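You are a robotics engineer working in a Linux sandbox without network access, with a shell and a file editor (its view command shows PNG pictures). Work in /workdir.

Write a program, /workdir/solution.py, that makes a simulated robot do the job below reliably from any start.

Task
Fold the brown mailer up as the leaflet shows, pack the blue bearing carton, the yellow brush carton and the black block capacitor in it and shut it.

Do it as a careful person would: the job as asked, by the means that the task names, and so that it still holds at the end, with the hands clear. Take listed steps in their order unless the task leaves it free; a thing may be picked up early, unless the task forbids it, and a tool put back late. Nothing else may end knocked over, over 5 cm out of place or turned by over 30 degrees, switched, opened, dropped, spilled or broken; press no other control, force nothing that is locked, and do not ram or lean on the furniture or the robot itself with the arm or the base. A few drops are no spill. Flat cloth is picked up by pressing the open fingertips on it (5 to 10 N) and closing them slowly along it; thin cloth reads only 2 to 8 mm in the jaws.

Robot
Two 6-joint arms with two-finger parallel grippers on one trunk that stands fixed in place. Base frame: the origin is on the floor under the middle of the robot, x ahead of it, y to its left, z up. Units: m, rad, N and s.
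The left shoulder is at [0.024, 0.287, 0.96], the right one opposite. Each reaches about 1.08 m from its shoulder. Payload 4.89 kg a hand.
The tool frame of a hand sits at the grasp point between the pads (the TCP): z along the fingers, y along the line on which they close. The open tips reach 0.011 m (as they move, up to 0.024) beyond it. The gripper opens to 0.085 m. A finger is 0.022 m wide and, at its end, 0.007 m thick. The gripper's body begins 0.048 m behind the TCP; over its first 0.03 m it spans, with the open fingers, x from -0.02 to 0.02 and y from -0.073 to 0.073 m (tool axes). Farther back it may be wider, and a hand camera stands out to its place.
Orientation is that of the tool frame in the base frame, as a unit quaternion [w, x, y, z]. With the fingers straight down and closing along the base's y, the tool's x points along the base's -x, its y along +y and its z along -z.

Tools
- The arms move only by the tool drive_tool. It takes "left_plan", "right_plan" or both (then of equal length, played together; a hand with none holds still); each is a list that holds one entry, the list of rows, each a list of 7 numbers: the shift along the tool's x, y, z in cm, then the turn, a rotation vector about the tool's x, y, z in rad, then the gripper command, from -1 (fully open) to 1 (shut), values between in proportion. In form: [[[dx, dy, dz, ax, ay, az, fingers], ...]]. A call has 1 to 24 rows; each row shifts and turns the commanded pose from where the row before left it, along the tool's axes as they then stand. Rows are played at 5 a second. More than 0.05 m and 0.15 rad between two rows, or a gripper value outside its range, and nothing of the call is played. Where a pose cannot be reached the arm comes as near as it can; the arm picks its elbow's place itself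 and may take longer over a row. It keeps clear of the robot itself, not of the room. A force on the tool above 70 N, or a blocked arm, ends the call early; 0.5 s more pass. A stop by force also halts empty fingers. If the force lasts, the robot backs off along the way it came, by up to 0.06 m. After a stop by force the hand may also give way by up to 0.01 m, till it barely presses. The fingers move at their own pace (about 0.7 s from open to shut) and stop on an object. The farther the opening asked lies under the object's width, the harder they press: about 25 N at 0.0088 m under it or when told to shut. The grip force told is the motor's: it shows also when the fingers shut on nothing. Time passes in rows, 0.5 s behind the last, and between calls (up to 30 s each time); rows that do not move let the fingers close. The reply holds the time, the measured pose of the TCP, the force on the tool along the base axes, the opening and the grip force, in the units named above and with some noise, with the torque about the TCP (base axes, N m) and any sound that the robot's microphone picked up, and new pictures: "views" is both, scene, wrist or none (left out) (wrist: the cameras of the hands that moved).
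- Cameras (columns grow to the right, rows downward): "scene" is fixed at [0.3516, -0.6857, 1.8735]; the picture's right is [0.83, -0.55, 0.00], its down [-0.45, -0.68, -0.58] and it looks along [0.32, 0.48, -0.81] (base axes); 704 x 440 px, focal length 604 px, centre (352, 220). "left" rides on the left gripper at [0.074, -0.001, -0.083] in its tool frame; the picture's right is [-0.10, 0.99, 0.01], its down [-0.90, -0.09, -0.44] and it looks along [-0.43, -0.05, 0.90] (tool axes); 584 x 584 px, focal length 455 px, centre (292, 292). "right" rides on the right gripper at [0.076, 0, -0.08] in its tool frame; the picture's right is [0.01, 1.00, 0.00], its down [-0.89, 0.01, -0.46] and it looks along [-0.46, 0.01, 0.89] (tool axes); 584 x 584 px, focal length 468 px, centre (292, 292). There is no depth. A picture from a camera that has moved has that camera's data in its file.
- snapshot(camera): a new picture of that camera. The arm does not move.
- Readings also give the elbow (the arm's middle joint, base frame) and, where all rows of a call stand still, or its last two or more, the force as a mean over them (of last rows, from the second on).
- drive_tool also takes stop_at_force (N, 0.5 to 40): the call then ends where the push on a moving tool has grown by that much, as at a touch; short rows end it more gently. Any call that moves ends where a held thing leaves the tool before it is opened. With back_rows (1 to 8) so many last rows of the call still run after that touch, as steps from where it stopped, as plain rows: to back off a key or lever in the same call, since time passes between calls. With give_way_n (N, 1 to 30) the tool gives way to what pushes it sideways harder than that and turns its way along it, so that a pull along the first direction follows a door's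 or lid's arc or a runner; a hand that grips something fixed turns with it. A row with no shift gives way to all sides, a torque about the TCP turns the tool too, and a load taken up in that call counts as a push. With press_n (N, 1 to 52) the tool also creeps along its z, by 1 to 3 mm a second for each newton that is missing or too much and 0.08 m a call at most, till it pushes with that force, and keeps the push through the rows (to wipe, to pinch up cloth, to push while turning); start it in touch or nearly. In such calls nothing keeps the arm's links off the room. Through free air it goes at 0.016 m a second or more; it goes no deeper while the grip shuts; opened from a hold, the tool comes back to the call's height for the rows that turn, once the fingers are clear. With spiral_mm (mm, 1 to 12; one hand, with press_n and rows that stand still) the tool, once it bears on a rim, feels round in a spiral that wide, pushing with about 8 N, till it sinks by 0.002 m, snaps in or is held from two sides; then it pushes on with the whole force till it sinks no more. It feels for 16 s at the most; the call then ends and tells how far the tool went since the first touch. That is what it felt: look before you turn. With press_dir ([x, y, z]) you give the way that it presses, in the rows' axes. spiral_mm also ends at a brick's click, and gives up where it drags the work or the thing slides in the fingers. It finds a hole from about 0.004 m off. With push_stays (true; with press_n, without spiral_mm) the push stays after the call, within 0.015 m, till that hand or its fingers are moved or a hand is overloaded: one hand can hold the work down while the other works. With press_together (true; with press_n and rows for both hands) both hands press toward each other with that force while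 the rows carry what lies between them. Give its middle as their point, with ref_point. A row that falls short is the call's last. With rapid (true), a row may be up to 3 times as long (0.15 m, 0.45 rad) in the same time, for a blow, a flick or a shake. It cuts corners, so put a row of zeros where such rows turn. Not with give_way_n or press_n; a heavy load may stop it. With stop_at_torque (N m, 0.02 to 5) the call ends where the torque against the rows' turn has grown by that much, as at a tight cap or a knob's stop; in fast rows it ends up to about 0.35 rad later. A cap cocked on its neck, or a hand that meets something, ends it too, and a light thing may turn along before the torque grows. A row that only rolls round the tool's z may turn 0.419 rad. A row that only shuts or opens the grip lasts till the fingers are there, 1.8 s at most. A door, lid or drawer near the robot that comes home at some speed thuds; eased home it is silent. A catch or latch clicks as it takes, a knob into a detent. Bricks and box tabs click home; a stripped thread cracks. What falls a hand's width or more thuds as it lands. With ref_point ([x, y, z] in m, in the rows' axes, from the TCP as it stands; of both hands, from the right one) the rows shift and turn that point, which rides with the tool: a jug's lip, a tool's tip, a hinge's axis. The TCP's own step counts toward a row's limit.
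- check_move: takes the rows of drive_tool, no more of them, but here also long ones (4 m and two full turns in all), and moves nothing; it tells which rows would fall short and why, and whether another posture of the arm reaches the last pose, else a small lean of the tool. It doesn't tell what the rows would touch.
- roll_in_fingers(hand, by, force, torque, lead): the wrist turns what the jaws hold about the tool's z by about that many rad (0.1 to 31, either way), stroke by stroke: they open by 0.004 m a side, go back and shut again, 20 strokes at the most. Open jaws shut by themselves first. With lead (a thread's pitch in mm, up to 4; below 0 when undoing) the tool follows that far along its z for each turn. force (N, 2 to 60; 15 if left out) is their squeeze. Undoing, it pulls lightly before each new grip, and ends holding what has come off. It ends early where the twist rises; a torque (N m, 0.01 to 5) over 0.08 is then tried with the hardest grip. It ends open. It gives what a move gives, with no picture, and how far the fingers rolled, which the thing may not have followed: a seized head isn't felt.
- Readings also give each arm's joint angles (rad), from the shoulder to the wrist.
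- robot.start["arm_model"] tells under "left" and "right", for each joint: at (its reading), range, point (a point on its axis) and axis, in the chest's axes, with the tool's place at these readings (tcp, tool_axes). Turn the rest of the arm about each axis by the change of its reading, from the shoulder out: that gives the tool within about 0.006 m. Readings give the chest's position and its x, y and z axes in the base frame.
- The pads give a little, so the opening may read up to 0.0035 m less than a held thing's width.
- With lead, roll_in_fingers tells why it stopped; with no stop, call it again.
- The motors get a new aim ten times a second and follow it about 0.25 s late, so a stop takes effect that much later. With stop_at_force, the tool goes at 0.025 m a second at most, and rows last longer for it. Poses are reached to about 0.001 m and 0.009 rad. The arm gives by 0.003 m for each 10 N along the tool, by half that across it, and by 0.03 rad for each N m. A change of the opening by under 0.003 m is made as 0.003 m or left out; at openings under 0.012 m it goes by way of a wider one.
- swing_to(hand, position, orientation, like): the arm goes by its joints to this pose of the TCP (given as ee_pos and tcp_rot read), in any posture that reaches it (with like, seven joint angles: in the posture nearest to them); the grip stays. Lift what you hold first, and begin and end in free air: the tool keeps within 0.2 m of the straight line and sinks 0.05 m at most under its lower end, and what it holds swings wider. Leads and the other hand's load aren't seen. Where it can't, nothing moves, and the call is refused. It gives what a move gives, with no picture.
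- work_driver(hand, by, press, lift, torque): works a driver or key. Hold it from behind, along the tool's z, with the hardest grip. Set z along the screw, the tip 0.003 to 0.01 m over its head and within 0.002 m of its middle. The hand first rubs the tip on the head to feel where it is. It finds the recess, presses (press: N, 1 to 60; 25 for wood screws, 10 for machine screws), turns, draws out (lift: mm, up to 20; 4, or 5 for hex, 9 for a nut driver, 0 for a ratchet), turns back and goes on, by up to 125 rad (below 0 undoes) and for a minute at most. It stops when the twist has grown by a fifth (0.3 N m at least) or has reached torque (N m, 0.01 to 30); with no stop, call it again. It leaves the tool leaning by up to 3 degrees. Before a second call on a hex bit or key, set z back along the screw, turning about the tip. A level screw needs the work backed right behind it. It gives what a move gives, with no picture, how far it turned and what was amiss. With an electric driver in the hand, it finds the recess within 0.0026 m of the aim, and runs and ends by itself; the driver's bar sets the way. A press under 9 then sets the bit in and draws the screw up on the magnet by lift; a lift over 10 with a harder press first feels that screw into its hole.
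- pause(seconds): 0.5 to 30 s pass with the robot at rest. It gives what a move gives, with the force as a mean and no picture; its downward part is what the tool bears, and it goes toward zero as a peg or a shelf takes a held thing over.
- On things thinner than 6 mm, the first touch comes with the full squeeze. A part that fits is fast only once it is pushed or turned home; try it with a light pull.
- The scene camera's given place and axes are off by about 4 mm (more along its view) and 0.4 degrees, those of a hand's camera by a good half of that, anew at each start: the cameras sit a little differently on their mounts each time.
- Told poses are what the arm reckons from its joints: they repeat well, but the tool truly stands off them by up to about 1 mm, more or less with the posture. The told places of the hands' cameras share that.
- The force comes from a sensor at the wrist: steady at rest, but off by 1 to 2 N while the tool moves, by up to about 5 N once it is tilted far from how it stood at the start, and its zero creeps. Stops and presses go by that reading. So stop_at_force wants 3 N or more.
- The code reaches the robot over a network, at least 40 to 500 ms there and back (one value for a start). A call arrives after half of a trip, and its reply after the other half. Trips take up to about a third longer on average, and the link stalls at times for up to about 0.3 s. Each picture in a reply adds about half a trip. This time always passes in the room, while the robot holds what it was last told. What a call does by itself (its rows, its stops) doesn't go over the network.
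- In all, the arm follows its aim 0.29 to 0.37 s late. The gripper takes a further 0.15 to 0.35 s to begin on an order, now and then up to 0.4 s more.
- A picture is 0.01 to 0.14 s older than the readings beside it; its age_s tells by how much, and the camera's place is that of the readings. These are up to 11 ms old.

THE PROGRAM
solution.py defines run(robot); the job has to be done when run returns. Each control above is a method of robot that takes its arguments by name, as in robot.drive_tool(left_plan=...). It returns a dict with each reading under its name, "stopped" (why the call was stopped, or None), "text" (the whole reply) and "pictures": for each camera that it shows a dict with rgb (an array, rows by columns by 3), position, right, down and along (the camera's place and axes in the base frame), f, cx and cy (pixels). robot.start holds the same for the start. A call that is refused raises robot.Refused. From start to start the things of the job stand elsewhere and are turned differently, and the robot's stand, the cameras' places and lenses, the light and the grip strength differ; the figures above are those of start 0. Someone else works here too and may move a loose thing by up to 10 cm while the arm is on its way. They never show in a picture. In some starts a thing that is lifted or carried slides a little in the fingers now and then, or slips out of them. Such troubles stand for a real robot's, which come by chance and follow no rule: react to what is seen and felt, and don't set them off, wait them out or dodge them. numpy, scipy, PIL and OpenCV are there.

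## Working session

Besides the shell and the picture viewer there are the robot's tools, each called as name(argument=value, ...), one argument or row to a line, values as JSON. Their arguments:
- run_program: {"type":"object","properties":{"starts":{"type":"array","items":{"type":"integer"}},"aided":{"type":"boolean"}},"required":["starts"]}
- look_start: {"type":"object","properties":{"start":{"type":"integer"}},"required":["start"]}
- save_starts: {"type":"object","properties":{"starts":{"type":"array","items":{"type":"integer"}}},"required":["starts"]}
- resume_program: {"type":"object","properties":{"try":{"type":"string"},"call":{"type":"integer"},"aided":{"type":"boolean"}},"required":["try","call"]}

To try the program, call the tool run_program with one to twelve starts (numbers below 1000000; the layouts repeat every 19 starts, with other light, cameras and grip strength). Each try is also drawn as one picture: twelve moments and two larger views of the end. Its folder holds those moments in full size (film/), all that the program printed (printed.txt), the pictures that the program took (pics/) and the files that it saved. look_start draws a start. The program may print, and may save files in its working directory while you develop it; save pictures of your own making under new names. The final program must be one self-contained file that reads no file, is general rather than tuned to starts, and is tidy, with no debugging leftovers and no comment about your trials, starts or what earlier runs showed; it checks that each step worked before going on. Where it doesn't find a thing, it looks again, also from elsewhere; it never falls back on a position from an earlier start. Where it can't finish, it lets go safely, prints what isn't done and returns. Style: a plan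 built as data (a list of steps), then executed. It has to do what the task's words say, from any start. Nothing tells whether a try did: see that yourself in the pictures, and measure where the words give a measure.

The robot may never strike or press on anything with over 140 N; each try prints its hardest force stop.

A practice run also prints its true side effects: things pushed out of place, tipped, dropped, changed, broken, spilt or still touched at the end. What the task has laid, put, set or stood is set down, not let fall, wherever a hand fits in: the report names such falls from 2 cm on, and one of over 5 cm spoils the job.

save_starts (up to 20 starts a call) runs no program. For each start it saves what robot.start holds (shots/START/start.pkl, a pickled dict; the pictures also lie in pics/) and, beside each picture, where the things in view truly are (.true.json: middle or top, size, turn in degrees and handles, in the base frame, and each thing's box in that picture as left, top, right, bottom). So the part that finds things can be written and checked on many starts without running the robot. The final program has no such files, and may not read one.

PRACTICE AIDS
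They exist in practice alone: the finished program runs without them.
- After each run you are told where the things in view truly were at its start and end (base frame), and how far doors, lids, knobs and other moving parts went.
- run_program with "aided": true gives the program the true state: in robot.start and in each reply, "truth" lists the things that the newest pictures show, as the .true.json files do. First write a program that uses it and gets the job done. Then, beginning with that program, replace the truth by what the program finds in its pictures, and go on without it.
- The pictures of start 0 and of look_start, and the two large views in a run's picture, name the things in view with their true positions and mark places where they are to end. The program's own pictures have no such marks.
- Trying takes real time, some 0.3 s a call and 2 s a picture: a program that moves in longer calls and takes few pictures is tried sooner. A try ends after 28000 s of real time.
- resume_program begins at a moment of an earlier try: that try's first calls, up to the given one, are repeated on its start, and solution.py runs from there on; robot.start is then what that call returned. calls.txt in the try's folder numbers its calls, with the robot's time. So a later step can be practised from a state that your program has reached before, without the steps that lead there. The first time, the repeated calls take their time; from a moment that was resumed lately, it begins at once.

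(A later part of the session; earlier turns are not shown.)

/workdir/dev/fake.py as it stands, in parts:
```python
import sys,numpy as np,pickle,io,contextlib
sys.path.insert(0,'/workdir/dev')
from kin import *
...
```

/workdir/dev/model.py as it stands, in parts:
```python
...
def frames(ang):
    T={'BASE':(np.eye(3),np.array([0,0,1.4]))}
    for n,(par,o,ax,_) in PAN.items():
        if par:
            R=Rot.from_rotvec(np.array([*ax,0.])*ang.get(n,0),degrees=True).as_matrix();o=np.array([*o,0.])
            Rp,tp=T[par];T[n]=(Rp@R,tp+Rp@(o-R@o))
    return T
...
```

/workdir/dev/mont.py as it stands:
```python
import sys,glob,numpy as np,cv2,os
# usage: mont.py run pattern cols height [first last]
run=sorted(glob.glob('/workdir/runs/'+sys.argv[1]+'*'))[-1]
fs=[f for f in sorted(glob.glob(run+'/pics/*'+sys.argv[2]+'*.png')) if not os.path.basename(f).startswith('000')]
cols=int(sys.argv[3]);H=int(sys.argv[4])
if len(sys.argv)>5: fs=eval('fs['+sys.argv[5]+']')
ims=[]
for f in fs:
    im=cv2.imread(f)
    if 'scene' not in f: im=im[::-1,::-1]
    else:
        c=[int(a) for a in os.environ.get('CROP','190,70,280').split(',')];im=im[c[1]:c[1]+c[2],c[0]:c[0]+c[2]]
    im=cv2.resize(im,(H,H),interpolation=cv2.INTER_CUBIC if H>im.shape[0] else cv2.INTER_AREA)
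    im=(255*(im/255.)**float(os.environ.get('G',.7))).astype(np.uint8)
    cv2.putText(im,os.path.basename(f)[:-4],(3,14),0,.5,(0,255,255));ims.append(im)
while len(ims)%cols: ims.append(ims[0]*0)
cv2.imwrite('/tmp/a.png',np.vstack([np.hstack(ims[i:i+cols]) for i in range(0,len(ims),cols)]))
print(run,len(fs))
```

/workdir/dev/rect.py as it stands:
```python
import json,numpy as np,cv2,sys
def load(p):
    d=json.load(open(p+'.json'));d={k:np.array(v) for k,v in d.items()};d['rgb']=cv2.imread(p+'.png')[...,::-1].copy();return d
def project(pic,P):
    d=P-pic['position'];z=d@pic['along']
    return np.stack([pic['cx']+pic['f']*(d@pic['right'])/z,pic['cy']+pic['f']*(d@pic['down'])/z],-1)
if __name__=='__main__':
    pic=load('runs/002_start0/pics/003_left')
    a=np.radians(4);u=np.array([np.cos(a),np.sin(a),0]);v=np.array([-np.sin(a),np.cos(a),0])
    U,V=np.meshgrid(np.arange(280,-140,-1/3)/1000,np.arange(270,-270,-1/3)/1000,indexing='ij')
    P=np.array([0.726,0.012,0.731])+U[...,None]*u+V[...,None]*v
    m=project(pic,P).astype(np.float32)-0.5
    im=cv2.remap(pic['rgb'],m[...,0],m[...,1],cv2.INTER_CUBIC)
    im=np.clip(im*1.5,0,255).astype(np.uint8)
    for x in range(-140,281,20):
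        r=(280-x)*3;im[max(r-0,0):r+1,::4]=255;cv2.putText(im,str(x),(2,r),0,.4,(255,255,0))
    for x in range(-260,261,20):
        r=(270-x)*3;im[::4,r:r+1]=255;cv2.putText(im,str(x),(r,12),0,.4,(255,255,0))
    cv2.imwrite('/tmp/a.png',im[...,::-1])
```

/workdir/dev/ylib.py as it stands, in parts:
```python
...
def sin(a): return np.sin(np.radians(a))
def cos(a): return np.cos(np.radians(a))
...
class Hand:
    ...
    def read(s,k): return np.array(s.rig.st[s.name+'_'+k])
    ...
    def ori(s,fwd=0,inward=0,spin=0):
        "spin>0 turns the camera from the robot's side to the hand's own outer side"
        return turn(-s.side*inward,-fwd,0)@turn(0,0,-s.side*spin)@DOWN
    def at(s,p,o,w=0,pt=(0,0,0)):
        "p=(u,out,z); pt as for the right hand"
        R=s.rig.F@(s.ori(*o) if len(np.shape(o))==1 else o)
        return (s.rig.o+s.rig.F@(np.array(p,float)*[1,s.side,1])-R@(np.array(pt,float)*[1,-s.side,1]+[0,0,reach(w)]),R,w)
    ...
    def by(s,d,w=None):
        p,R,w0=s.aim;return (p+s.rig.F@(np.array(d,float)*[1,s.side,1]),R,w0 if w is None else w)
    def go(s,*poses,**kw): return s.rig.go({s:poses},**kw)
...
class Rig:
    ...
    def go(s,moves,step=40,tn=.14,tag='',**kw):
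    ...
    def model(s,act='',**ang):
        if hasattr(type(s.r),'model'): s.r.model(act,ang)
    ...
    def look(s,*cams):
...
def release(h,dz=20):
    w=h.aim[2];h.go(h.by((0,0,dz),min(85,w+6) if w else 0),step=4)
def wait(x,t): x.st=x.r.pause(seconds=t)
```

View /tmp/a.png

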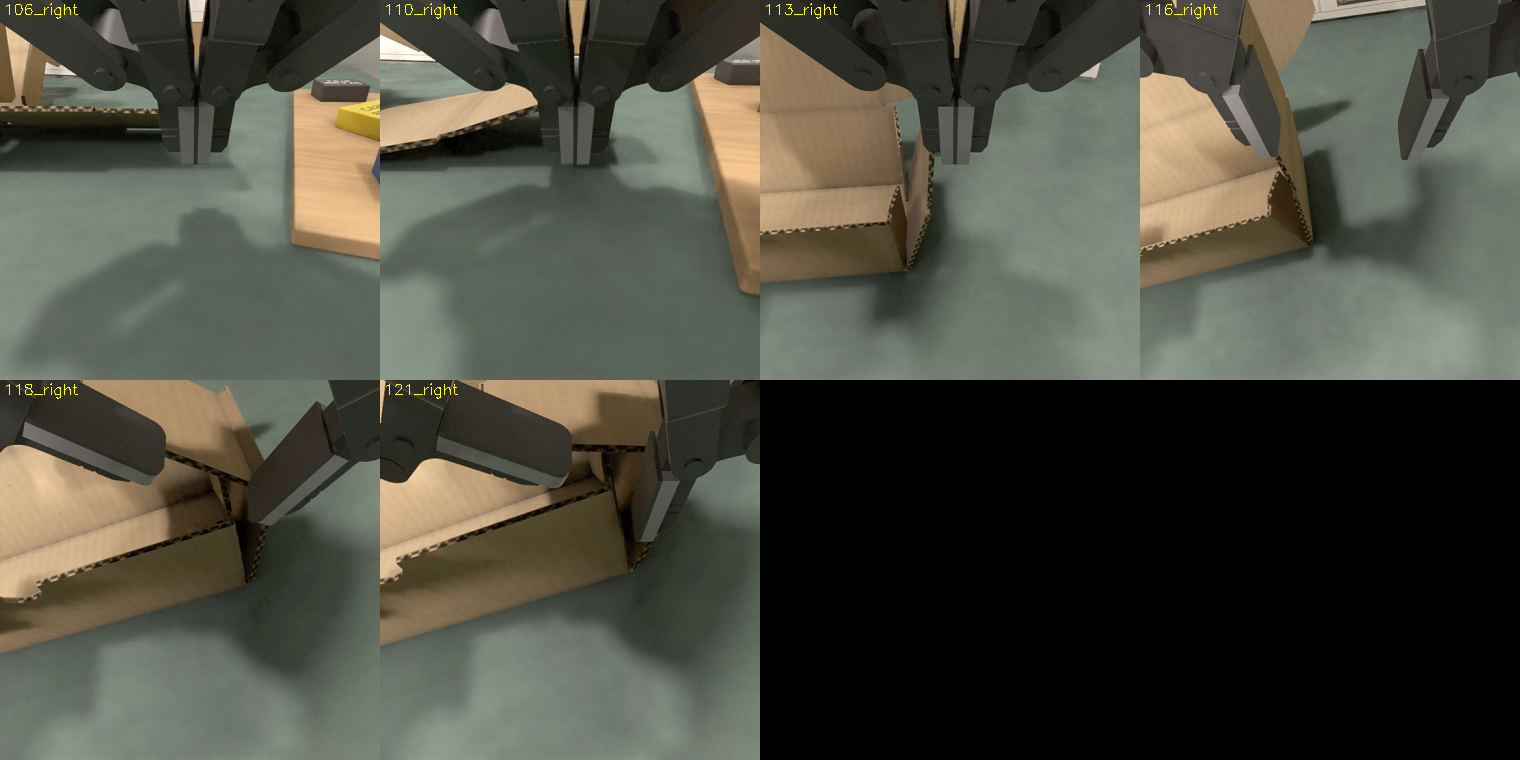

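```bash
cd /workdir; cat > dev/sc.py <<'E'
def wall(x,W,H,fw=77):
    n=W.name[0].upper()
    def grip(a,pitch=0,r=45,w=0,dz=0):
        p=np.array([-83-r*cos(a),r*sin(a)+1.4]);p=np.array([[cos(pitch),sin(pitch)],[-sin(pitch),cos(pitch)]])@p
        return H.at((41.5+p[0],45,p[1]+dz),(90-a-pitch,0,90),w)
    release(H)
    o=(40,0,90);pt=(0,-4.3,0)
    x.model(FW=fw,BW=73,**{n+'FE':75,n+'BE':78})
    x.go({H:[H.by((-10,0,100)),grip(fw,r=130,w=30),grip(fw,r=85,w=30)],W:[W.by((0,0,30)),W.at((-40,200,110),(20,0,60)),W.at((-70,225,40),o,0,pt)]},tag='ready')
    H.go(grip(fw,w=30),step=10);H.go(grip(fw),tag='grip')
    H.go(*[grip(fw+2,p) for p in range(5,26,5)],step=6,tag='tilt')
    x.look(W)
    W.go(W.at((-55,222,15),o,0,pt),W.at((-22,222,15),o,0,pt),step=8,tag='under')
    def lift(a,r=125,u=-22): return W.at((u,98.4+r*cos(a)+11.8*sin(a),1.4+r*sin(a)-18*cos(a)),o,0,pt)
    H.go(*[grip(fw+2,p) for p in range(20,-1,-5)],grip(90,dz=-1),step=6,tag='level')
    x.look(W,H)
    x.model(n+'O:'+n+'I',FW=90)
    W.go(*[lift(a) for a in range(15,96,5)],tag='lifted');wait(x,3)
    x.look(W)
    x.model(n+'O:'+n+'I',**{n+'O':42})
    W.go(*[lift(a) for a in range(85,24,-10)],tag='back')
    x.look(W)
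    x.model()
    w=62
    def A(out,z,w=w,lean=10): return W.at((0,out,z),(0,lean,0),w,(0,w/2+3.5,-9.5))
    def about(c,a,r): return A(c[0]+r*cos(a)+10.9*sin(a),c[1]+r*sin(a)-10.9*cos(a))
    W.go(W.by((0,30,0)),A(245,85),tag='turn')
    x.model(n+'O:'+n+'I')
    W.go(*[A(98.4+147*cos(a)+7,1.4+147*sin(a)-13) for a in range(35,91,5)],step=15,tag='up')
    x.look(W)
    x.model(n+'T:'+n+'I',**{n+'O':90})
    W.go(*[about((98.4,72.3),a,r) for a,r in zip(range(100,181,10),np.linspace(63,53,9))],tag='over')
    x.look(W)
    x.model(n+'I',**{n+'T':90})
    W.go(A(45,70),A(45,55),A(50,45,54,10),step=5,tag='down')
    x.look(W)
    W.go(A(62,42,37,8),A(75,42,23,4),step=4,tag='close')
    x.look(W)
    W.go(W.at((0,94.9,33),(0,0,0),12),W.at((0,94.9,33),(0,0,0),4),step=3,tag='pinch');wait(x,3)
    x.look(W,H)
    W.go(W.by((0,0,0),30));W.go(W.by((0,0,70)),step=10)
    x.look(W,H,'scene')
E
(cat dev/ylib.py dev/sc.py; echo "def run(robot): x=Rig(robot,(732,19,727.5,11));x.L.go(x.L.by((0,0,20)),step=4);wait(x,.5);x.L.sync();wall(x,x.R,x.L)") > solution.py; NS=[0] python3 dev/fake.py "x.go({x.L:x.L.low((5,46,10),(5,3,0)),x.R:x.R.at((-10,125,90),(6,10,0))},tag='x')" "wall(x,x.R,x.L)"
```

```text
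x          gap 91 
ready      gap 76 
grip       gap 166  l:FW=-1
tilt       gap 168  l:FW=-1
under      gap 189  r:RI=7
level      gap 157  r:RI=7 l:FW=-1
lifted     gap 52  l:FW=-1 RO:RI 43(-32,-245) 45(-32,-243) 46(-32,-241) 50(-33,-243) 53(-34,-245) 52(-37,-236) 56(-35,-237) 61(-37,-241) 65(-35,-241) 69(-35,-244) 73(-34,-244) 78(-32,-243) 82(-30,-243) 86(-28,-242) 90(-32,-218) 96(-29,-219)
back       gap 68  l:FW=-1 RO:RI 50(-33,-243) 45(-32,-243)
turn       gap 178  l:FW=-1
up         gap 75  l:FW=-1 RO:RI 36(-0,-246) 41(-3,-246) 46(-3,-246) 51(-0,-246) 56(-0,-247) 61(-3,-247) 66(-3,-247) 71(-0,-247) 76(3,-244) 81(-10,-232) 87(3,-232) 92(-7,-233)
over       gap 25  l:FW=-1 r:RFE=7 RT:RI 10(-7,-234) 20(-7,-235) 29(-10,-235) 39(10,-223) 50(10,-223) 60(7,-224) 70(10,-224) 80(-3,-220) 91(-3,-220)
down       gap 25  l:FW=-1 r:RFE=0 r:RBE=2 r:RO=5 RI 7(-3,-221) 12(-3,-221) 17(-3,-223) 22(-3,-224) 26(-3,-225) 30(-3,-227) 33(-3,-229) 39(7,-229) 45(3,-231)
close      gap 30  l:FW=-1 r:RFE=-1 r:RBE=2 r:RO=1 r:RT=5 RI 47(10,-229) 50(10,-228) 52(10,-227) 55(0,-226) 58(-3,-225) 61(10,-223) 65(10,-221) 69(10,-220) 73(0,-218)
pinch      gap 33  l:FW=-1 r:RFE=-1 r:RBE=3 r:RO=-1 r:RT=-1 RI 77(10,-217) 177(-5,-205) 202(9,-230) 227(9,-191) 252(20,-202) 277(5,-187) 302(-13,-242)
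```

resume_program(
  try="021_start0",
  call=70,
  aided=true,
)

```text
start 0: the program ran to its end; ended at 260 s after 35 calls; force stops 0; side effects: mailer front is still touched; picture: runs/025_start0/film.png
truly, at the start (base frame, m): brown mailer middle [0.726, 0.012, 0.729], turned -86.0 degrees; blue bearing carton middle [0.72, -0.328, 0.745], turned 178.0 degrees; brown mailer inside top [0.73, 0.012, 0.731], turned -86.0 degrees; yellow brush carton middle [0.824, -0.337, 0.745], turned -48.0 degrees; black block capacitor middle [0.916, -0.324, 0.746], turned -79.0 degrees; brown mailer left front ear middle [0.643, 0.119, 0.729], turned to -0.0 degrees (shut 90.0, open 0.0); brown mailer left outer wall middle [0.717, 0.146, 0.729], turned to -0.0 degrees (shut 90.0, open 0.0); brown mailer left wall top middle [0.714, 0.184, 0.729], turned to -0.0 degrees (shut 90.0, open 0.0); brown mailer front wall middle [0.649, 0.007, 0.729], turned to -0.0 degrees (shut 90.0, open 0.0); brown mailer left inner wall middle [0.711, 0.222, 0.729], turned to -0.0 degrees (shut 90.0, open 0.0); brown mailer left back ear middle [0.793, 0.13, 0.729], turned to 0.0 degrees (shut 90.0, open 0.0); brown mailer back wall middle [0.803, 0.017, 0.729], turned to -0.0 degrees (shut 90.0, open 0.0); brown mailer right front ear middle [0.658, -0.106, 0.729], turned to -0.0 degrees (shut 90.0, open 0.0); brown mailer left lid wing middle [0.868, 0.134, 0.729], turned to 0.0 degrees (shut 90.0, open 0.0); order board middle [0.816, -0.325, 0.733], turned -95.0 degrees; brown mailer right inner wall middle [0.74, -0.198, 0.729], turned to -0.0 degrees (shut 90.0, open 0.0)
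truly, at the end (base frame, m): brown mailer middle [0.732, 0.02, 0.729], turned -79.0 degrees; blue bearing carton middle [0.72, -0.328, 0.745], turned 178.0 degrees; brown mailer inside top [0.736, 0.02, 0.731], turned -79.0 degrees; yellow brush carton middle [0.824, -0.337, 0.745], turned -48.0 degrees; black block capacitor middle [0.916, -0.324, 0.746], turned -79.0 degrees; brown mailer right inner wall middle [0.753, -0.09, 0.806], turned to 45.8 degrees (shut 90.0, open 0.0); brown mailer front wall middle [0.692, 0.012, 0.765], turned to 90.0 degrees (shut 90.0, open 0.0); brown mailer left front ear middle [0.67, 0.123, 0.763], turned to -0.9 degrees (shut 90.0, open 0.0); brown mailer right lid wing middle [0.827, -0.076, 0.833], turned to 0.1 degrees (shut 90.0, open 0.0); brown mailer right wall top middle [0.759, -0.121, 0.787], turned to 57.4 degrees (shut 90.0, open 0.0); brown mailer right back ear middle [0.786, -0.07, 0.767], turned to 78.3 degrees (shut 90.0, open 0.0); brown mailer right front ear middle [0.727, -0.08, 0.763], turned to 84.9 degrees (shut 90.0, open 0.0); brown mailer right outer wall middle [0.755, -0.1, 0.757], turned to 49.6 degrees (shut 90.0, open 0.0); brown mailer back wall middle [0.784, 0.03, 0.763], turned to 71.7 degrees (shut 90.0, open 0.0); brown mailer left outer wall middle [0.707, 0.151, 0.73], turned to 0.5 degrees (shut 90.0, open 0.0); brown mailer left back ear middle [0.762, 0.14, 0.761], turned to -1.4 degrees (shut 90.0, open 0.0)
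truly, parts that move: brown mailer left front ear turns from 90 (shut) to 0 (open) degrees: -0 at the start, -0.9 to -0 on the way, -0.9 at the end; brown mailer left outer wall turns from 90 (shut) to 0 (open) degrees: -0 at the start, -0 to 0.5 on the way, 0.5 at the end; brown mailer left wall top turns from 90 (shut) to 0 (open) degrees: -0 at the start, -0.1 to -0 on the way, -0.1 at the end; brown mailer front wall turns from 90 (shut) to 0 (open) degrees: -0 at the start, -0 to 90.1 on the way, 90 at the end; brown mailer left inner wall turns from 90 (shut) to 0 (open) degrees: -0 at the start, -0 to -0 on the way, -0 at the end; brown mailer left back ear turns from 90 (shut) to 0 (open) degrees: 0 at the start, -1.4 to 0 on the way, -1.4 at the end; brown mailer back wall turns from 90 (shut) to 0 (open) degrees: -0 at the start, -0 to 73.3 on the way, 71.7 at the end; brown mailer right front ear turns from 90 (shut) to 0 (open) degrees: -0 at the start, -0 to 89.8 on the way, 84.9 at the end
ready t 192.3 L[-60.  44.4 84.3] F[0.1 0.4 1.1] w29.9 R[ -72.7 -224.7  36.9] F[-1.7 -0.2 0.2] w0.0
grip t 196.6 L[-51.  44.5 45.1] F[-0.7 0.5 1.1] w2.9 R[ -72.7 -224.7  37. ] F[-1.5 -0.3 0.1] w0.0
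tilt t 200.0 L[-21.7 45.3 79.6] F[-1. -0.3 0.6] w2.9 R[ -72.7 -224.7  37. ] F[-2. -0.3 0.2] w0.0
     box [ 4.3  1.2 19.5] 11.0 25 FW=79 BW=72
under t 203.8 L[-21.5 45.4 79.5] F[-0.6 -0.8 0.2] w2.9 R[ -24.5 -221.9  12.5] F[-2.8 -0.6 -0.4] w0.0
level t 207.7 L[-40.9 44.4 46. ] F[0.4 0. 2.1] w3.2 R[ -24.8 -222.1  12.5] F[-3.4 -0.5 -1. ] w0.0
     box [2.3 1.6 1.5] 13.0 0 FW=89 BW=72 RFE=74 RO=13 RT=5 RI=4
lifted t 214.0 L[-40.9 44.8 45.9] F[-0.8 1.  3.2] w3.2 R[-24.5 -99.7 124.7] F[-1.7 -2. -0.2] w0.0
     box [0.2 1.  1.5] 11.0 0 FW=90 BW=72 RFE=89 RBE=89 RO=89 RT=7 RI=6
back t 221.4 L[-40.6 44.6 45.9] F[0.1 0.2 2.3] w3.2 R[ -24.5 -216.6  35.9] F[-3.  0.3 0. ] w0.0
     box [1.2 0.8 1.5] 12.0 0 FW=90 BW=72 RFE=82 RO=37
turn t 226.4 L[-40.8 44.5 46. ] F[-0.4 -0.1 2. ] w2.9 R[  0.9 -277.4  70.2] F[-0.9 0.1 -0.8] w62.3
up t 230.2 L[-40.7 44.6 45.9] F[0.2 0.7 3.3] w2.9 R[  1.3 -137.9 120.2] F[-0.6 -1.1 -1. ] w61.9
     box [0.2 1.  1.5] 11.0 0 FW=90 BW=72 RFE=89 RBE=88 RO=87 RT=4 RI=4
over t 234.0 L[-40.8 44.6 45.9] F[0.1 0.4 2.4] w2.9 R[ 1.3 -77.7 68.2] F[ 0.2 -0.2 0.6] w62.3
     box [0.2 1.  1.5] 11.0 0 FW=90 BW=72 RFE=90 RBE=90 RO=90 RT=80 RI=12
down t 238.6 L[-40.9 44.5 45.9] F[-1.2 0.3 2.2] w2.9 R[ 1.1 -79.1 30.5] F[-0.1 0.1 0.8] w54.7
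     box [0.2 1.  1.5] 11.0 0 FW=90 BW=72 RFE=90 RO=90 RT=99 RI=35
close t 242.4 L[-40.9 43.8 45.7] F[-0.5 -2.2 2.2] w3.2 R[ 1.2 -89.4 31.4] F[-0.  3. -1.9] w23.8
     box [0.  0.  1.5] 11.0 0 FW=90 BW=72 RFE=89 RO=89 RT=98 RI=64
pinch t 246.1 L[-40.4 42.1 46. ] F[ 0.6 -8.  2. ] w3.2 R[ 0.5 -91.  33.6] F[-1.7 9.6 0.7] w21.6
     box [ 0.6 -2.2  2.5] 11.0 0 FW=90 BW=72 RFE=89 RO=89 RT=88 RI=77
     box [0.2 1.  1.5] 11.0 0 FW=90 BW=72 RFE=85 RBE=78 RO=50 RT=57 RI=46
```

```bash
cd /workdir; python3 dev/mont.py 025 right 4 380 2:; cp /tmp/a.png /tmp/b.png; python3 dev/mont.py 025 left 3 400
```

```text
/workdir/runs/025_start0 8
/workdir/runs/025_start0 3
```

View /tmp/b.png

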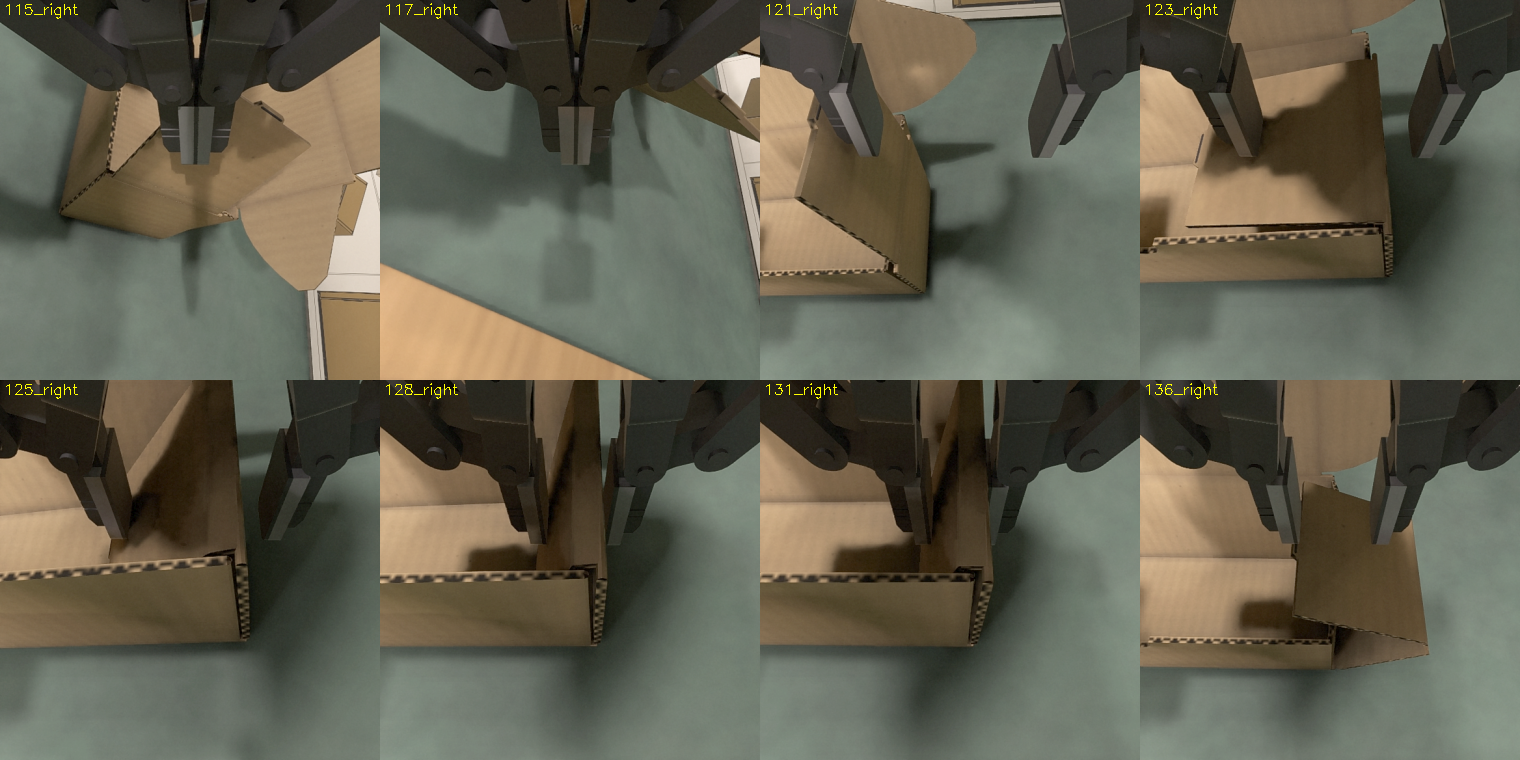

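```bash
cd /workdir; ls runs/025_start0/pics | grep png | tr '\n' ' '; python3 - <<'E'
import cv2,numpy as np
d='runs/025_start0/pics/'
def g(f,box,s,gm=.55):
    im=cv2.imread(d+f)[::-1,::-1][box[1]:box[3],box[0]:box[2]]
    return (255*(cv2.resize(im,(s,s),interpolation=cv2.INTER_CUBIC)/255.)**gm).astype(np.uint8)
cv2.imwrite('/tmp/a.png',np.hstack([g('131_right.png',(150,100,400,350),500),g('123_right.png',(80,180,220,320),500,.8),g('132_left.png',(0,0,584,584),500)]))
E
python3 - <<'E'
import json
for t in json.load(open('/workdir/shots/0/pics/000_scene.true.json'))['things']:
    if 'inner' in t['name'] or 'top' in t['name'] or 'outer' in t['name'] or t['name']=='brown mailer': print(t)
E
```

```text
106_right.png 110_right.png 111_left.png 115_right.png 117_right.png 121_right.png 123_right.png 125_right.png 128_right.png 131_right.png 132_left.png 136_right.png 137_left.png 138_scene.png {'name': 'brown mailer', 'centre': [0.726, 0.012, 0.729], 'size': [0.196, 0.083, 0.003], 'yaw': -86.0, 'tilt': 0, 'foot_top_z': [0.728, 0.731], 'box': [279, 191, 358, 265]}
{'name': 'brown mailer left outer wall', 'centre': [0.717, 0.146, 0.729], 'moves': 'turns', 'axis': [1.0, 0.07, 0.0], 'pivot': [0.719, 0.11, 0.729], 'now': -0.0, 'shut_open': [90.0, 0.0], 'box': [262, 173, 307, 209]}
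{'name': 'brown mailer left wall top', 'centre': [0.714, 0.184, 0.729], 'moves': 'turns', 'axis': [1.0, 0.07, 0.0], 'pivot': [0.714, 0.181, 0.729], 'now': -0.0, 'shut_open': [90.0, 0.0], 'box': [262, 172, 290, 189]}
{'name': 'brown mailer left inner wall', 'centre': [0.711, 0.222, 0.729], 'handles': [[0.71, 0.25, 0.729]], 'moves': 'turns', 'axis': [1.0, 0.07, 0.0], 'pivot': [0.714, 0.188, 0.729], 'now': -0.0, 'shut_open': [90.0, 0.0], 'box': [247, 156, 288, 188]}
{'name': 'brown mailer right inner wall', 'centre': [0.74, -0.198, 0.729], 'handles': [[0.742, -0.226, 0.729]], 'moves': 'turns', 'axis': [-1.0, -0.07, 0.0], 'pivot': [0.738, -0.164, 0.729], 'now': -0.0, 'shut_open': [90.0, 0.0]}
```

View /tmp/a.png

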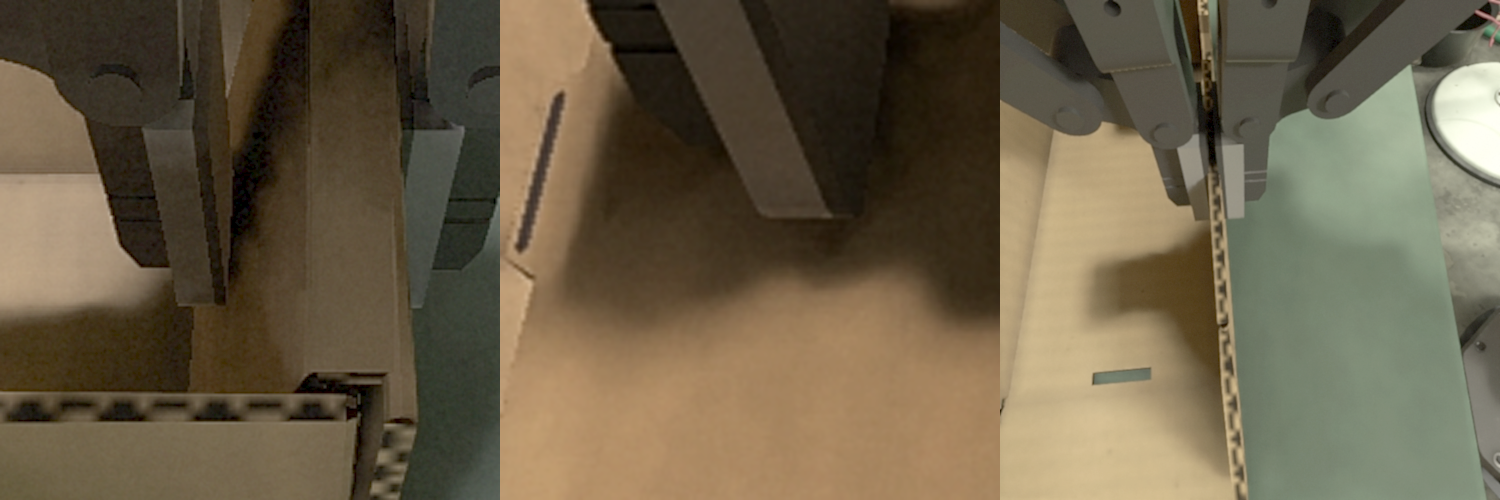

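```bash
cd /workdir; cat > dev/pan.py <<'E'
import sys;sys.path.insert(0,'/workdir/dev')
from rect import *;import model as M
from scipy.spatial.transform import Rotation as Rot
def world(fr,T,n,P):
    R,t=T[n];return (np.array(fr[:3])+(P@R.T+t)@Rot.from_euler('z',fr[3],degrees=True).as_matrix().T)/1000
def flat(f,fr,ang,n,ur,vr,z,k=8):
    pic=load(f);U,V=np.meshgrid(np.arange(*ur,1/k),np.arange(*vr,1/k))
    m=project(pic,world(fr,M.frames(ang),n,np.stack([U,V,U*0+z],-1))).astype(np.float32)-.5
    im=cv2.remap(pic['rgb'],m[...,0],m[...,1],cv2.INTER_CUBIC)[...,::-1].copy()
    for v in range(vr[0],vr[1],5): im[(v-vr[0])*k,::6]=255;cv2.putText(im,str(v),(0,(v-vr[0])*k),0,.4,(0,255,255))
    return im
def over(f,fr,ang,s=2,g=.6):
    pic=load(f);im=cv2.resize((255*(pic['rgb'][...,::-1]/255)**g).astype(np.uint8),None,fx=s,fy=s,interpolation=cv2.INTER_CUBIC);T=M.frames(ang)
    for n in M.PAN:
        P=np.c_[np.array(M.PAN[n][3],float),np.zeros(len(M.PAN[n][3]))];W=world(fr,T,n,P)
        if ((W-pic['position'])@pic['along']).min()>.01: cv2.polylines(im,[(project(pic,W)*s*16).astype(np.int32)],True,(0,255,255),1,cv2.LINE_AA,4)
    return im
E
python3 - <<'E'
import sys;sys.path.insert(0,'/workdir/dev')
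from pan import *
fr=(732,20,727.5,11);d='/workdir/runs/025_start0/pics/'
a=flat(d+'123_right',fr,dict(RO=90,RT=80,RI=12),'RI',(-45,30),(-260,-165),-1.4,7)
b=flat(d+'115_right',fr,dict(RO=89,RT=7,RI=6),'RI',(-25,50),(-260,-165),-1.4,7)
cv2.imwrite('/tmp/a.png',np.hstack([a,b]))
E
```

```text
(no output)
```

View /tmp/a.png

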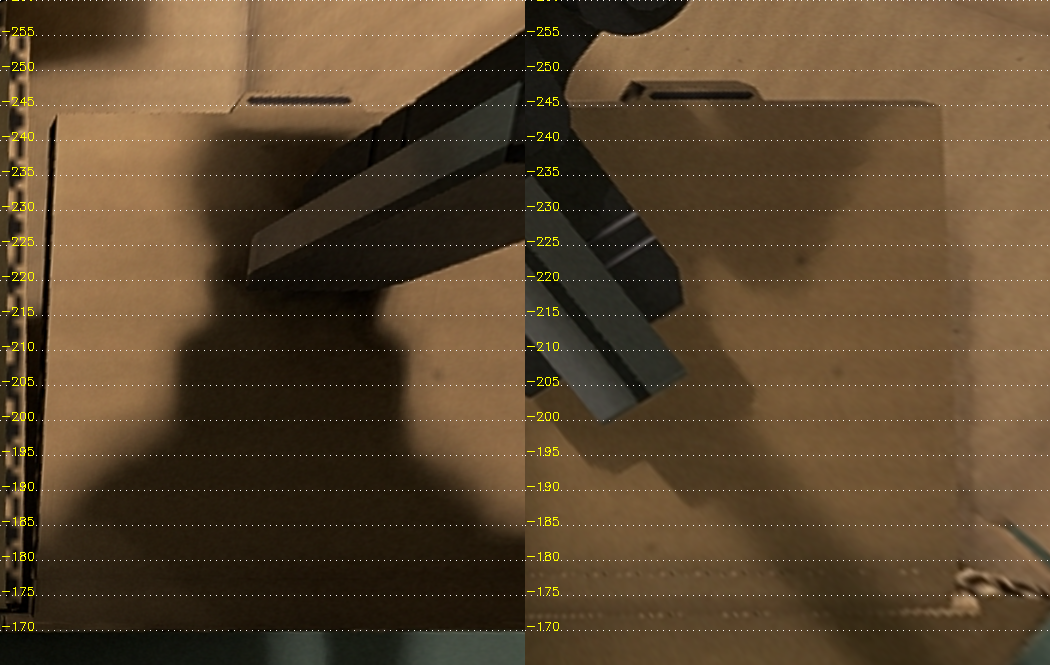

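```bash
cd /workdir; tail -16 runs/025_start0/calls.txt | tr '\n' ';'; (cat dev/ylib.py; cat <<'E'
def run(robot):
    x=Rig(robot,(732,19,727.5,11));W=x.R
    for z,w,v in((25,28,86),(15,31,85),(13,28,86),(13,24,88),(13,20,90),(13,16,92),(13,12,94),(13,0,94.5)):
        W.go(W.at((0,v,z),(0,0,0),w),step=3,tag=f'{z} {w}');print(W.read('grasp_force'));x.look(W)
    wait(x,2)
    W.go(W.by((0,0,0),20));x.look(W);W.go(W.by((0,0,80)),step=10)
    x.look(W,'scene')
    x.L.go(x.L.by((0,0,0),40));x.L.go(x.L.by((0,0,60)),step=10);x.look(W,'scene')
E
) > solution.py
```

```text
90 230.7 s snapshot;91 234.0 s drive_tool;92 234.6 s snapshot;93 238.6 s drive_tool;94 239.2 s snapshot;95 242.4 s drive_tool;96 243.1 s snapshot;97 246.1 s drive_tool;98 250.2 s pause;99 250.7 s snapshot;100 251.5 s snapshot;101 254.4 s drive_tool;102 257.2 s drive_tool;103 257.9 s snapshot;104 258.6 s snapshot;105 259.4 s snapshot;
```

resume_program(
  try="025_start0",
  call=95,
  aided=true,
)

```text
start 0: the program ran to its end; ended at 284 s after 26 calls; force stops 0; side effects: none; picture: runs/026_start0/film.png
truly, at the start (base frame, m): brown mailer middle [0.726, 0.012, 0.729], turned -86.0 degrees; blue bearing carton middle [0.72, -0.328, 0.745], turned 178.0 degrees; brown mailer inside top [0.73, 0.012, 0.731], turned -86.0 degrees; yellow brush carton middle [0.824, -0.337, 0.745], turned -48.0 degrees; black block capacitor middle [0.916, -0.324, 0.746], turned -79.0 degrees; brown mailer left front ear middle [0.643, 0.119, 0.729], turned to -0.0 degrees (shut 90.0, open 0.0); brown mailer left outer wall middle [0.717, 0.146, 0.729], turned to -0.0 degrees (shut 90.0, open 0.0); brown mailer left wall top middle [0.714, 0.184, 0.729], turned to -0.0 degrees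 (shut 90.0, open 0.0); brown mailer front wall middle [0.649, 0.007, 0.729], turned to -0.0 degrees (shut 90.0, open 0.0); brown mailer left inner wall middle [0.711, 0.222, 0.729], turned to -0.0 degrees (shut 90.0, open 0.0); brown mailer left back ear middle [0.793, 0.13, 0.729], turned to 0.0 degrees (shut 90.0, open 0.0); brown mailer back wall middle [0.803, 0.017, 0.729], turned to -0.0 degrees (shut 90.0, open 0.0); brown mailer right front ear middle [0.658, -0.106, 0.729], turned to -0.0 degrees (shut 90.0, open 0.0); brown mailer left lid wing middle [0.868, 0.134, 0.729], turned to 0.0 degrees (shut 90.0, open 0.0); order board middle [0.816, -0.325, 0.733], turned -95.0 degrees; brown mailer right inner wall middle [0.74, -0.198, 0.729], turned to -0.0 degrees (shut 90.0, open 0.0)
truly, at the end (base frame, m): brown mailer middle [0.732, 0.02, 0.729], turned -79.0 degrees; blue bearing carton middle [0.72, -0.328, 0.745], turned 178.0 degrees; brown mailer inside top [0.736, 0.02, 0.731], turned -79.0 degrees; yellow brush carton middle [0.824, -0.337, 0.745], turned -48.0 degrees; black block capacitor middle [0.916, -0.324, 0.746], turned -79.0 degrees; brown mailer right wall top middle [0.751, -0.074, 0.801], turned to 78.5 degrees (shut 90.0, open 0.0); brown mailer right inner wall middle [0.75, -0.07, 0.767], turned to 100.8 degrees (shut 90.0, open 0.0); brown mailer right lid wing middle [0.827, -0.076, 0.833], turned to 0.1 degrees (shut 90.0, open 0.0); brown mailer right outer wall middle [0.751, -0.077, 0.765], turned to 89.7 degrees (shut 90.0, open 0.0); brown mailer right front ear middle [0.728, -0.078, 0.763], turned to 89.3 degrees (shut 90.0, open 0.0); brown mailer right back ear middle [0.785, -0.067, 0.767], turned to 89.2 degrees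 (shut 90.0, open 0.0); brown mailer front wall middle [0.692, 0.012, 0.765], turned to 90.1 degrees (shut 90.0, open 0.0); brown mailer left front ear middle [0.669, 0.122, 0.763], turned to -0.9 degrees (shut 90.0, open 0.0); brown mailer lid middle [0.806, 0.034, 0.835], turned to 0.8 degrees (shut 90.0, open 0.0); brown mailer back wall middle [0.784, 0.03, 0.763], turned to 71.8 degrees (shut 90.0, open 0.0); brown mailer left lid wing middle [0.784, 0.144, 0.833], turned to 0.0 degrees (shut 90.0, open 0.0)
truly, parts that move: brown mailer left front ear turns from 90 (shut) to 0 (open) degrees: -0 at the start, -0.9 to -0 on the way, -0.9 at the end; brown mailer left outer wall turns from 90 (shut) to 0 (open) degrees: -0 at the start, -0 to 0.3 on the way, 0.1 at the end; brown mailer left wall top turns from 90 (shut) to 0 (open) degrees: -0 at the start, -0 to -0 on the way, -0 at the end; brown mailer front wall turns from 90 (shut) to 0 (open) degrees: -0 at the start, -0 to 90.1 on the way, 90.1 at the end; brown mailer left inner wall turns from 90 (shut) to 0 (open) degrees: -0 at the start, -0 to -0 on the way, -0 at the end; brown mailer left back ear turns from 90 (shut) to 0 (open) degrees: 0 at the start, -1.4 to 0 on the way, -1.4 at the end; brown mailer back wall turns from 90 (shut) to 0 (open) degrees: -0 at the start, -0 to 73.3 on the way, 71.8 at the end; brown mailer right front ear turns from 90 (shut) to 0 (open) degrees: -0 at the start, -0 to 89.8 on the way, 89.3 at the end
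25 28 t 244.3 L[-41.  44.6 45.5] F[-1.8 1.2 2.8] w3.2 R[ 0.1 -86.  25.7] F[0.4 0.7 1.1] w28.8
0.6
     box [0.  0.  1.5] 11.0 0 FW=90 BW=72 RFE=89 RO=89 RT=98 RI=61
15 31 t 247.3 L[-40.9 44.4 45.5] F[-1.4 1.3 3.4] w2.9 R[ 0.5 -84.9 15. ] F[0.3 0.6 0.7] w31.7
0.1
     box [0.  0.  1.5] 11.0 0 FW=90 BW=72 RFE=89 RO=89 RT=98 RI=62
13 28 t 249.8 L[-40.9 44.2 45.5] F[-0. -2.1 1.7] w2.9 R[ 0.4 -85.5 14.7] F[-0.3 2.3 3.8] w28.8
1.9
     box [0.  0.  1.5] 11.0 0 FW=90 BW=72 RFE=89 RO=89 RT=98 RI=64
13 24 t 252.9 L[-41.  44.1 45.3] F[-1.3 -1.4 2.8] w3.2 R[ -0.1 -86.4 14.5] F[0.4 3.6 2.2] w25.6
4.9
     box [0.  0.  1.5] 11.0 0 FW=90 BW=72 RFE=89 RO=90 RT=91 RI=73
13 20 t 256.1 L[-40.9 44.1 45.3] F[-0.9 -1.8 2.7] w3.2 R[ 0.3 -88.  14.5] F[-1.1 3.2 1.9] w22.7
6.9
     box [0.  0.  1.5] 11.0 0 FW=90 BW=72 RFE=89 RO=89 RT=85 RI=82
13 16 t 259.3 L[-40.8 44.  45.3] F[-0.8 -2.2 2.6] w3.2 R[ 0.4 -90.4 14.7] F[-0.4 5.2 4.2] w18.7
5.6
     box [0.  0.  1.5] 11.0 0 FW=90 BW=72 RFE=89 RO=89 RT=77 RI=94
13 12 t 262.5 L[-40.8 44.2 45.3] F[-1.1 -0.8 2.2] w3.2 R[ 0.3 -92.8 14.7] F[-0.7 3.2 3.6] w13.7
3.7
     box [0.  0.  1.5] 11.0 0 FW=90 BW=72 RFE=89 RO=90 RT=70 RI=106
13 0 t 266.0 L[-40.9 44.6 45.3] F[-1.4 1.8 3.1] w3.2 R[ 0.6 -94.1 14.5] F[-0.7 0.5 3.1] w9.4
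25.0
     box [0.  0.  1.5] 11.0 0 FW=90 BW=72 RFE=89 RO=90 RT=71 RI=109
     box [0.2 1.  1.5] 11.0 0 FW=90 BW=72 RFE=89 RO=90 RT=78 RI=102
     box [0.2 1.  1.5] 11.0 0 FW=90 BW=72 RFE=89 RBE=89 RO=90 RT=78 RI=101
     box [0.2 1.  1.5] 11.0 0 FW=90 BW=72 RFE=89 RBE=89 RO=90 RT=78 RI=101
```

```bash
cd /workdir; tail -1 runs/026_start0/calls.txt
(cat dev/ylib.py; cat <<'E'
def run(robot):
    x=Rig(robot,(732,20,727.5,11));W=x.R
    W.go(W.at((0,93,95),(5,0,0),0))
    for z in (74,71,68):
        W.go(W.at((0,92,z),(5,0,0),0),step=3,tag=f'{z}');x.look(W)
    W.go(W.at((0,93,110),(5,0,0),0));x.look(W)
    x.L.go(x.L.by((-60,120,60)))
    o=(10,40,0)
    W.go(W.at((0,180,110),o),W.at((90,180,50),o),W.at((90,110,50),o),W.at((85,85,50),o),step=15,tag='behind');x.look(W)
    for u in (62,55,50):
        W.go(W.at((u,85,50),o),step=3,tag=f'{u}');x.look(W)
    W.go(W.at((85,85,50),o),step=5);x.look(W,'scene')
E
) > solution.py;  NS=[0] python3 dev/fake.py "x.go({x.R:x.R.at((0,93,110),(5,0,0))},tag='x')" "x.model(FW=90,BW=72,RO=90,RT=90,RI=90,RFE=90,RBE=90)" "[x.R.go(x.R.at(p,(10,40,0)),tag=str(p)) for p in ((0,180,110),(90,180,50),(90,110,50),(85,85,50))]" "x.model(BW=92)" "x.R.go(x.R.at((52,85,50),(10,40,0)),tag='p')"
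```

```text
121 283.5 s snapshot
x          gap 126 
(0, 180, 110) gap 164 
(90, 180, 50) gap 297 
(90, 110, 50) gap 289  r:RW=-1
(85, 85, 50) gap 270  r:BW=7 r:LID=4 r:RW=-1
p          gap 251  r:BW=-1 r:LID=1 r:RBE=0 r:RO=-1 r:RT=2 r:RI=1 r:RW=-1
```

```bash
cd /workdir; (cat dev/ylib.py; cat <<'E'
def run(robot):
    x=Rig(robot,(732,20,727.5,11));W=R=x.R
    W.go(W.at((0,93,95),(5,0,0),0))
    for z in (74,71,68):
        W.go(W.at((0,92,z),(5,0,0),0),step=3,tag=f'{z}');x.look(W)
    W.go(W.at((0,93,110),(5,0,0),0));x.look(W)
    x.L.go(x.L.by((-60,120,60)))
    ow=(10,51,0)
    def rod(a,out=62,s=160): return R.at((41.5+s*cos(a)+14*sin(a),out,1.4+s*sin(a)-14*cos(a)),ow,0,(0,0,-8))
    W.go(W.at((0,200,150),ow),rod(55,200),rod(55),step=25,tag='behind');x.look(W)
    for a in (70,85,95):
        W.go(rod(a),step=5,tag=f'{a}');x.look(W,'scene')
    W.go(rod(75),rod(55),step=5);x.look(W,'scene')
E
) > solution.py
```

```text
(no output)
```

resume_program(
  try="026_start0",
  call=121,
  aided=true,
)

```text
start 0: the program ran to its end; ended at 326 s after 24 calls; force stops 0; side effects: none; picture: runs/027_start0/film.png
truly, at the start (base frame, m): brown mailer middle [0.726, 0.012, 0.729], turned -86.0 degrees; blue bearing carton middle [0.72, -0.328, 0.745], turned 178.0 degrees; brown mailer inside top [0.73, 0.012, 0.731], turned -86.0 degrees; yellow brush carton middle [0.824, -0.337, 0.745], turned -48.0 degrees; black block capacitor middle [0.916, -0.324, 0.746], turned -79.0 degrees; brown mailer left front ear middle [0.643, 0.119, 0.729], turned to -0.0 degrees (shut 90.0, open 0.0); brown mailer left outer wall middle [0.717, 0.146, 0.729], turned to -0.0 degrees (shut 90.0, open 0.0); brown mailer left wall top middle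 [0.714, 0.184, 0.729], turned to -0.0 degrees (shut 90.0, open 0.0); brown mailer front wall middle [0.649, 0.007, 0.729], turned to -0.0 degrees (shut 90.0, open 0.0); brown mailer left inner wall middle [0.711, 0.222, 0.729], turned to -0.0 degrees (shut 90.0, open 0.0); brown mailer left back ear middle [0.793, 0.13, 0.729], turned to 0.0 degrees (shut 90.0, open 0.0); brown mailer back wall middle [0.803, 0.017, 0.729], turned to -0.0 degrees (shut 90.0, open 0.0); brown mailer right front ear middle [0.658, -0.106, 0.729], turned to -0.0 degrees (shut 90.0, open 0.0); brown mailer left lid wing middle [0.868, 0.134, 0.729], turned to 0.0 degrees (shut 90.0, open 0.0); order board middle [0.816, -0.325, 0.733], turned -95.0 degrees; brown mailer right inner wall middle [0.74, -0.198, 0.729], turned to -0.0 degrees (shut 90.0, open 0.0)
truly, at the end (base frame, m): brown mailer middle [0.672, 0.02, 0.729], turned -97.0 degrees; blue bearing carton middle [0.72, -0.328, 0.745], turned 178.0 degrees; brown mailer inside top [0.676, 0.02, 0.731], turned -97.0 degrees; yellow brush carton middle [0.824, -0.337, 0.745], turned -48.0 degrees; black block capacitor middle [0.916, -0.324, 0.746], turned -79.0 degrees; brown mailer tuck flap middle [0.764, 0.009, 0.905], turned to 1.3 degrees (shut 90.0, open 0.0); brown mailer lid middle [0.745, 0.011, 0.836], turned to 1.3 degrees (shut 90.0, open 0.0); brown mailer left front ear middle [0.644, 0.137, 0.763], turned to -0.9 degrees (shut 90.0, open 0.0); brown mailer right lid wing middle [0.73, -0.1, 0.834], turned to 0.1 degrees (shut 90.0, open 0.0); brown mailer left lid wing middle [0.758, 0.122, 0.834], turned to 0.0 degrees (shut 90.0, open 0.0); brown mailer back wall middle [0.724, 0.014, 0.763], turned to 72.7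 degrees (shut 90.0, open 0.0); brown mailer front wall middle [0.631, 0.025, 0.765], turned to 90.0 degrees (shut 90.0, open 0.0); brown mailer left outer wall middle [0.688, 0.153, 0.729], turned to 0.0 degrees (shut 90.0, open 0.0); brown mailer left back ear middle [0.737, 0.126, 0.761], turned to -1.4 degrees (shut 90.0, open 0.0); brown mailer left wall top middle [0.693, 0.192, 0.729], turned to -0.1 degrees (shut 90.0, open 0.0); mailer leaflet middle [1.101, -0.024, 0.861], turned -89.0 degrees
truly, parts that move: brown mailer left front ear turns from 90 (shut) to 0 (open) degrees: -0 at the start, -0.9 to -0 on the way, -0.9 at the end; brown mailer left outer wall turns from 90 (shut) to 0 (open) degrees: -0 at the start, -0 to 0.3 on the way, 0 at the end; brown mailer left wall top turns from 90 (shut) to 0 (open) degrees: -0 at the start, -0.1 to -0 on the way, -0.1 at the end; brown mailer front wall turns from 90 (shut) to 0 (open) degrees: -0 at the start, -0 to 90.1 on the way, 90 at the end; brown mailer left inner wall turns from 90 (shut) to 0 (open) degrees: -0 at the start, -0 to 0.1 on the way, 0.1 at the end; brown mailer left back ear turns from 90 (shut) to 0 (open) degrees: 0 at the start, -1.4 to 0 on the way, -1.4 at the end; brown mailer back wall turns from 90 (shut) to 0 (open) degrees: -0 at the start, -0 to 72.7 on the way, 72.7 at the end; brown mailer right front ear turns from 90 (shut) to 0 (open) degrees: -0 at the start, -0 to 89.4 on the way, 89.3 at the end
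   ! ['heard: click']
74 t 288.9 L[-41.  43.6 106.8] F[-0.3 0.2 0.8] w40.0 R[ 1.1 -92.1 75.7] F[-1.4 0.3 2.6] w0.0
     box [0.  0.  1.5] 11.0 0 FW=90 BW=72 RFE=89 RO=90 RT=81 RI=99
71 t 291.2 L[-41.2 43.6 106.9] F[-0.1 0.4 0.8] w40.0 R[ 1.1 -92.  75.3] F[-2.2 -0.2 7.8] w0.0
     box [0.  0.  1.5] 11.0 0 FW=90 BW=72 RFE=89 RO=90 RT=82 RI=97
68 t 293.6 L[-41.3 43.6 107. ] F[-0.4 0.3 0.8] w40.0 R[ 0.9 -91.8 74.1] F[-3.6 0.3 12.4] w0.0
     box [0.  0.  1.5] 11.0 0 FW=90 BW=72 RFE=89 RO=90 RT=94 RI=86
     box [-0.2 -1.   1.5] 11.0 0 FW=90 BW=72 RFE=89 RO=90 RT=94 RI=86
behind t 304.1 L[-100.9 163.2 166.5] F[-0.3 0.5 1. ] w40.0 R[145.9 -54.7 119.6] F[-1. -1. -3.7] w0.0
     box [-0.2 -1.   1.5] 11.0 0 BW=72 RFE=89 RI=86
70 t 308.0 L[-101.  163.  166.5] F[-0.1 0.4 0.6] w40.0 R[110.9 -54.6 141.5] F[-1.9 0.1 -3.3] w0.0
     box [-12.6   3.5   1.5] 8.0 0 FW=90 BW=72 RFE=89 RBE=89 RO=90 RT=94 RI=86
85 t 312.6 L[-100.9 163.  166.5] F[-0.2 0.2 0.8] w40.0 R[ 70.5 -54.5 154.3] F[-1. -0.5 -3.4] w0.0
     box [-40.7  11.    1.5] 0.0 0 BW=72 RFE=89 RBE=89 RO=90 RT=94 RI=86
95 t 316.6 L[-100.9 163.  166.5] F[0.2 0.8 1. ] w40.0 R[ 42.4 -54.3 157. ] F[-1. -0.6 -3.8] w0.0
     box [-58.9  11.4   1.5] -7.0 0 BW=73 RFE=89 RBE=89 RO=90 RT=94 RI=86
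     box [-58.9  11.4   1.5] -7.0 0 FW=90 BW=73 RBE=89
```

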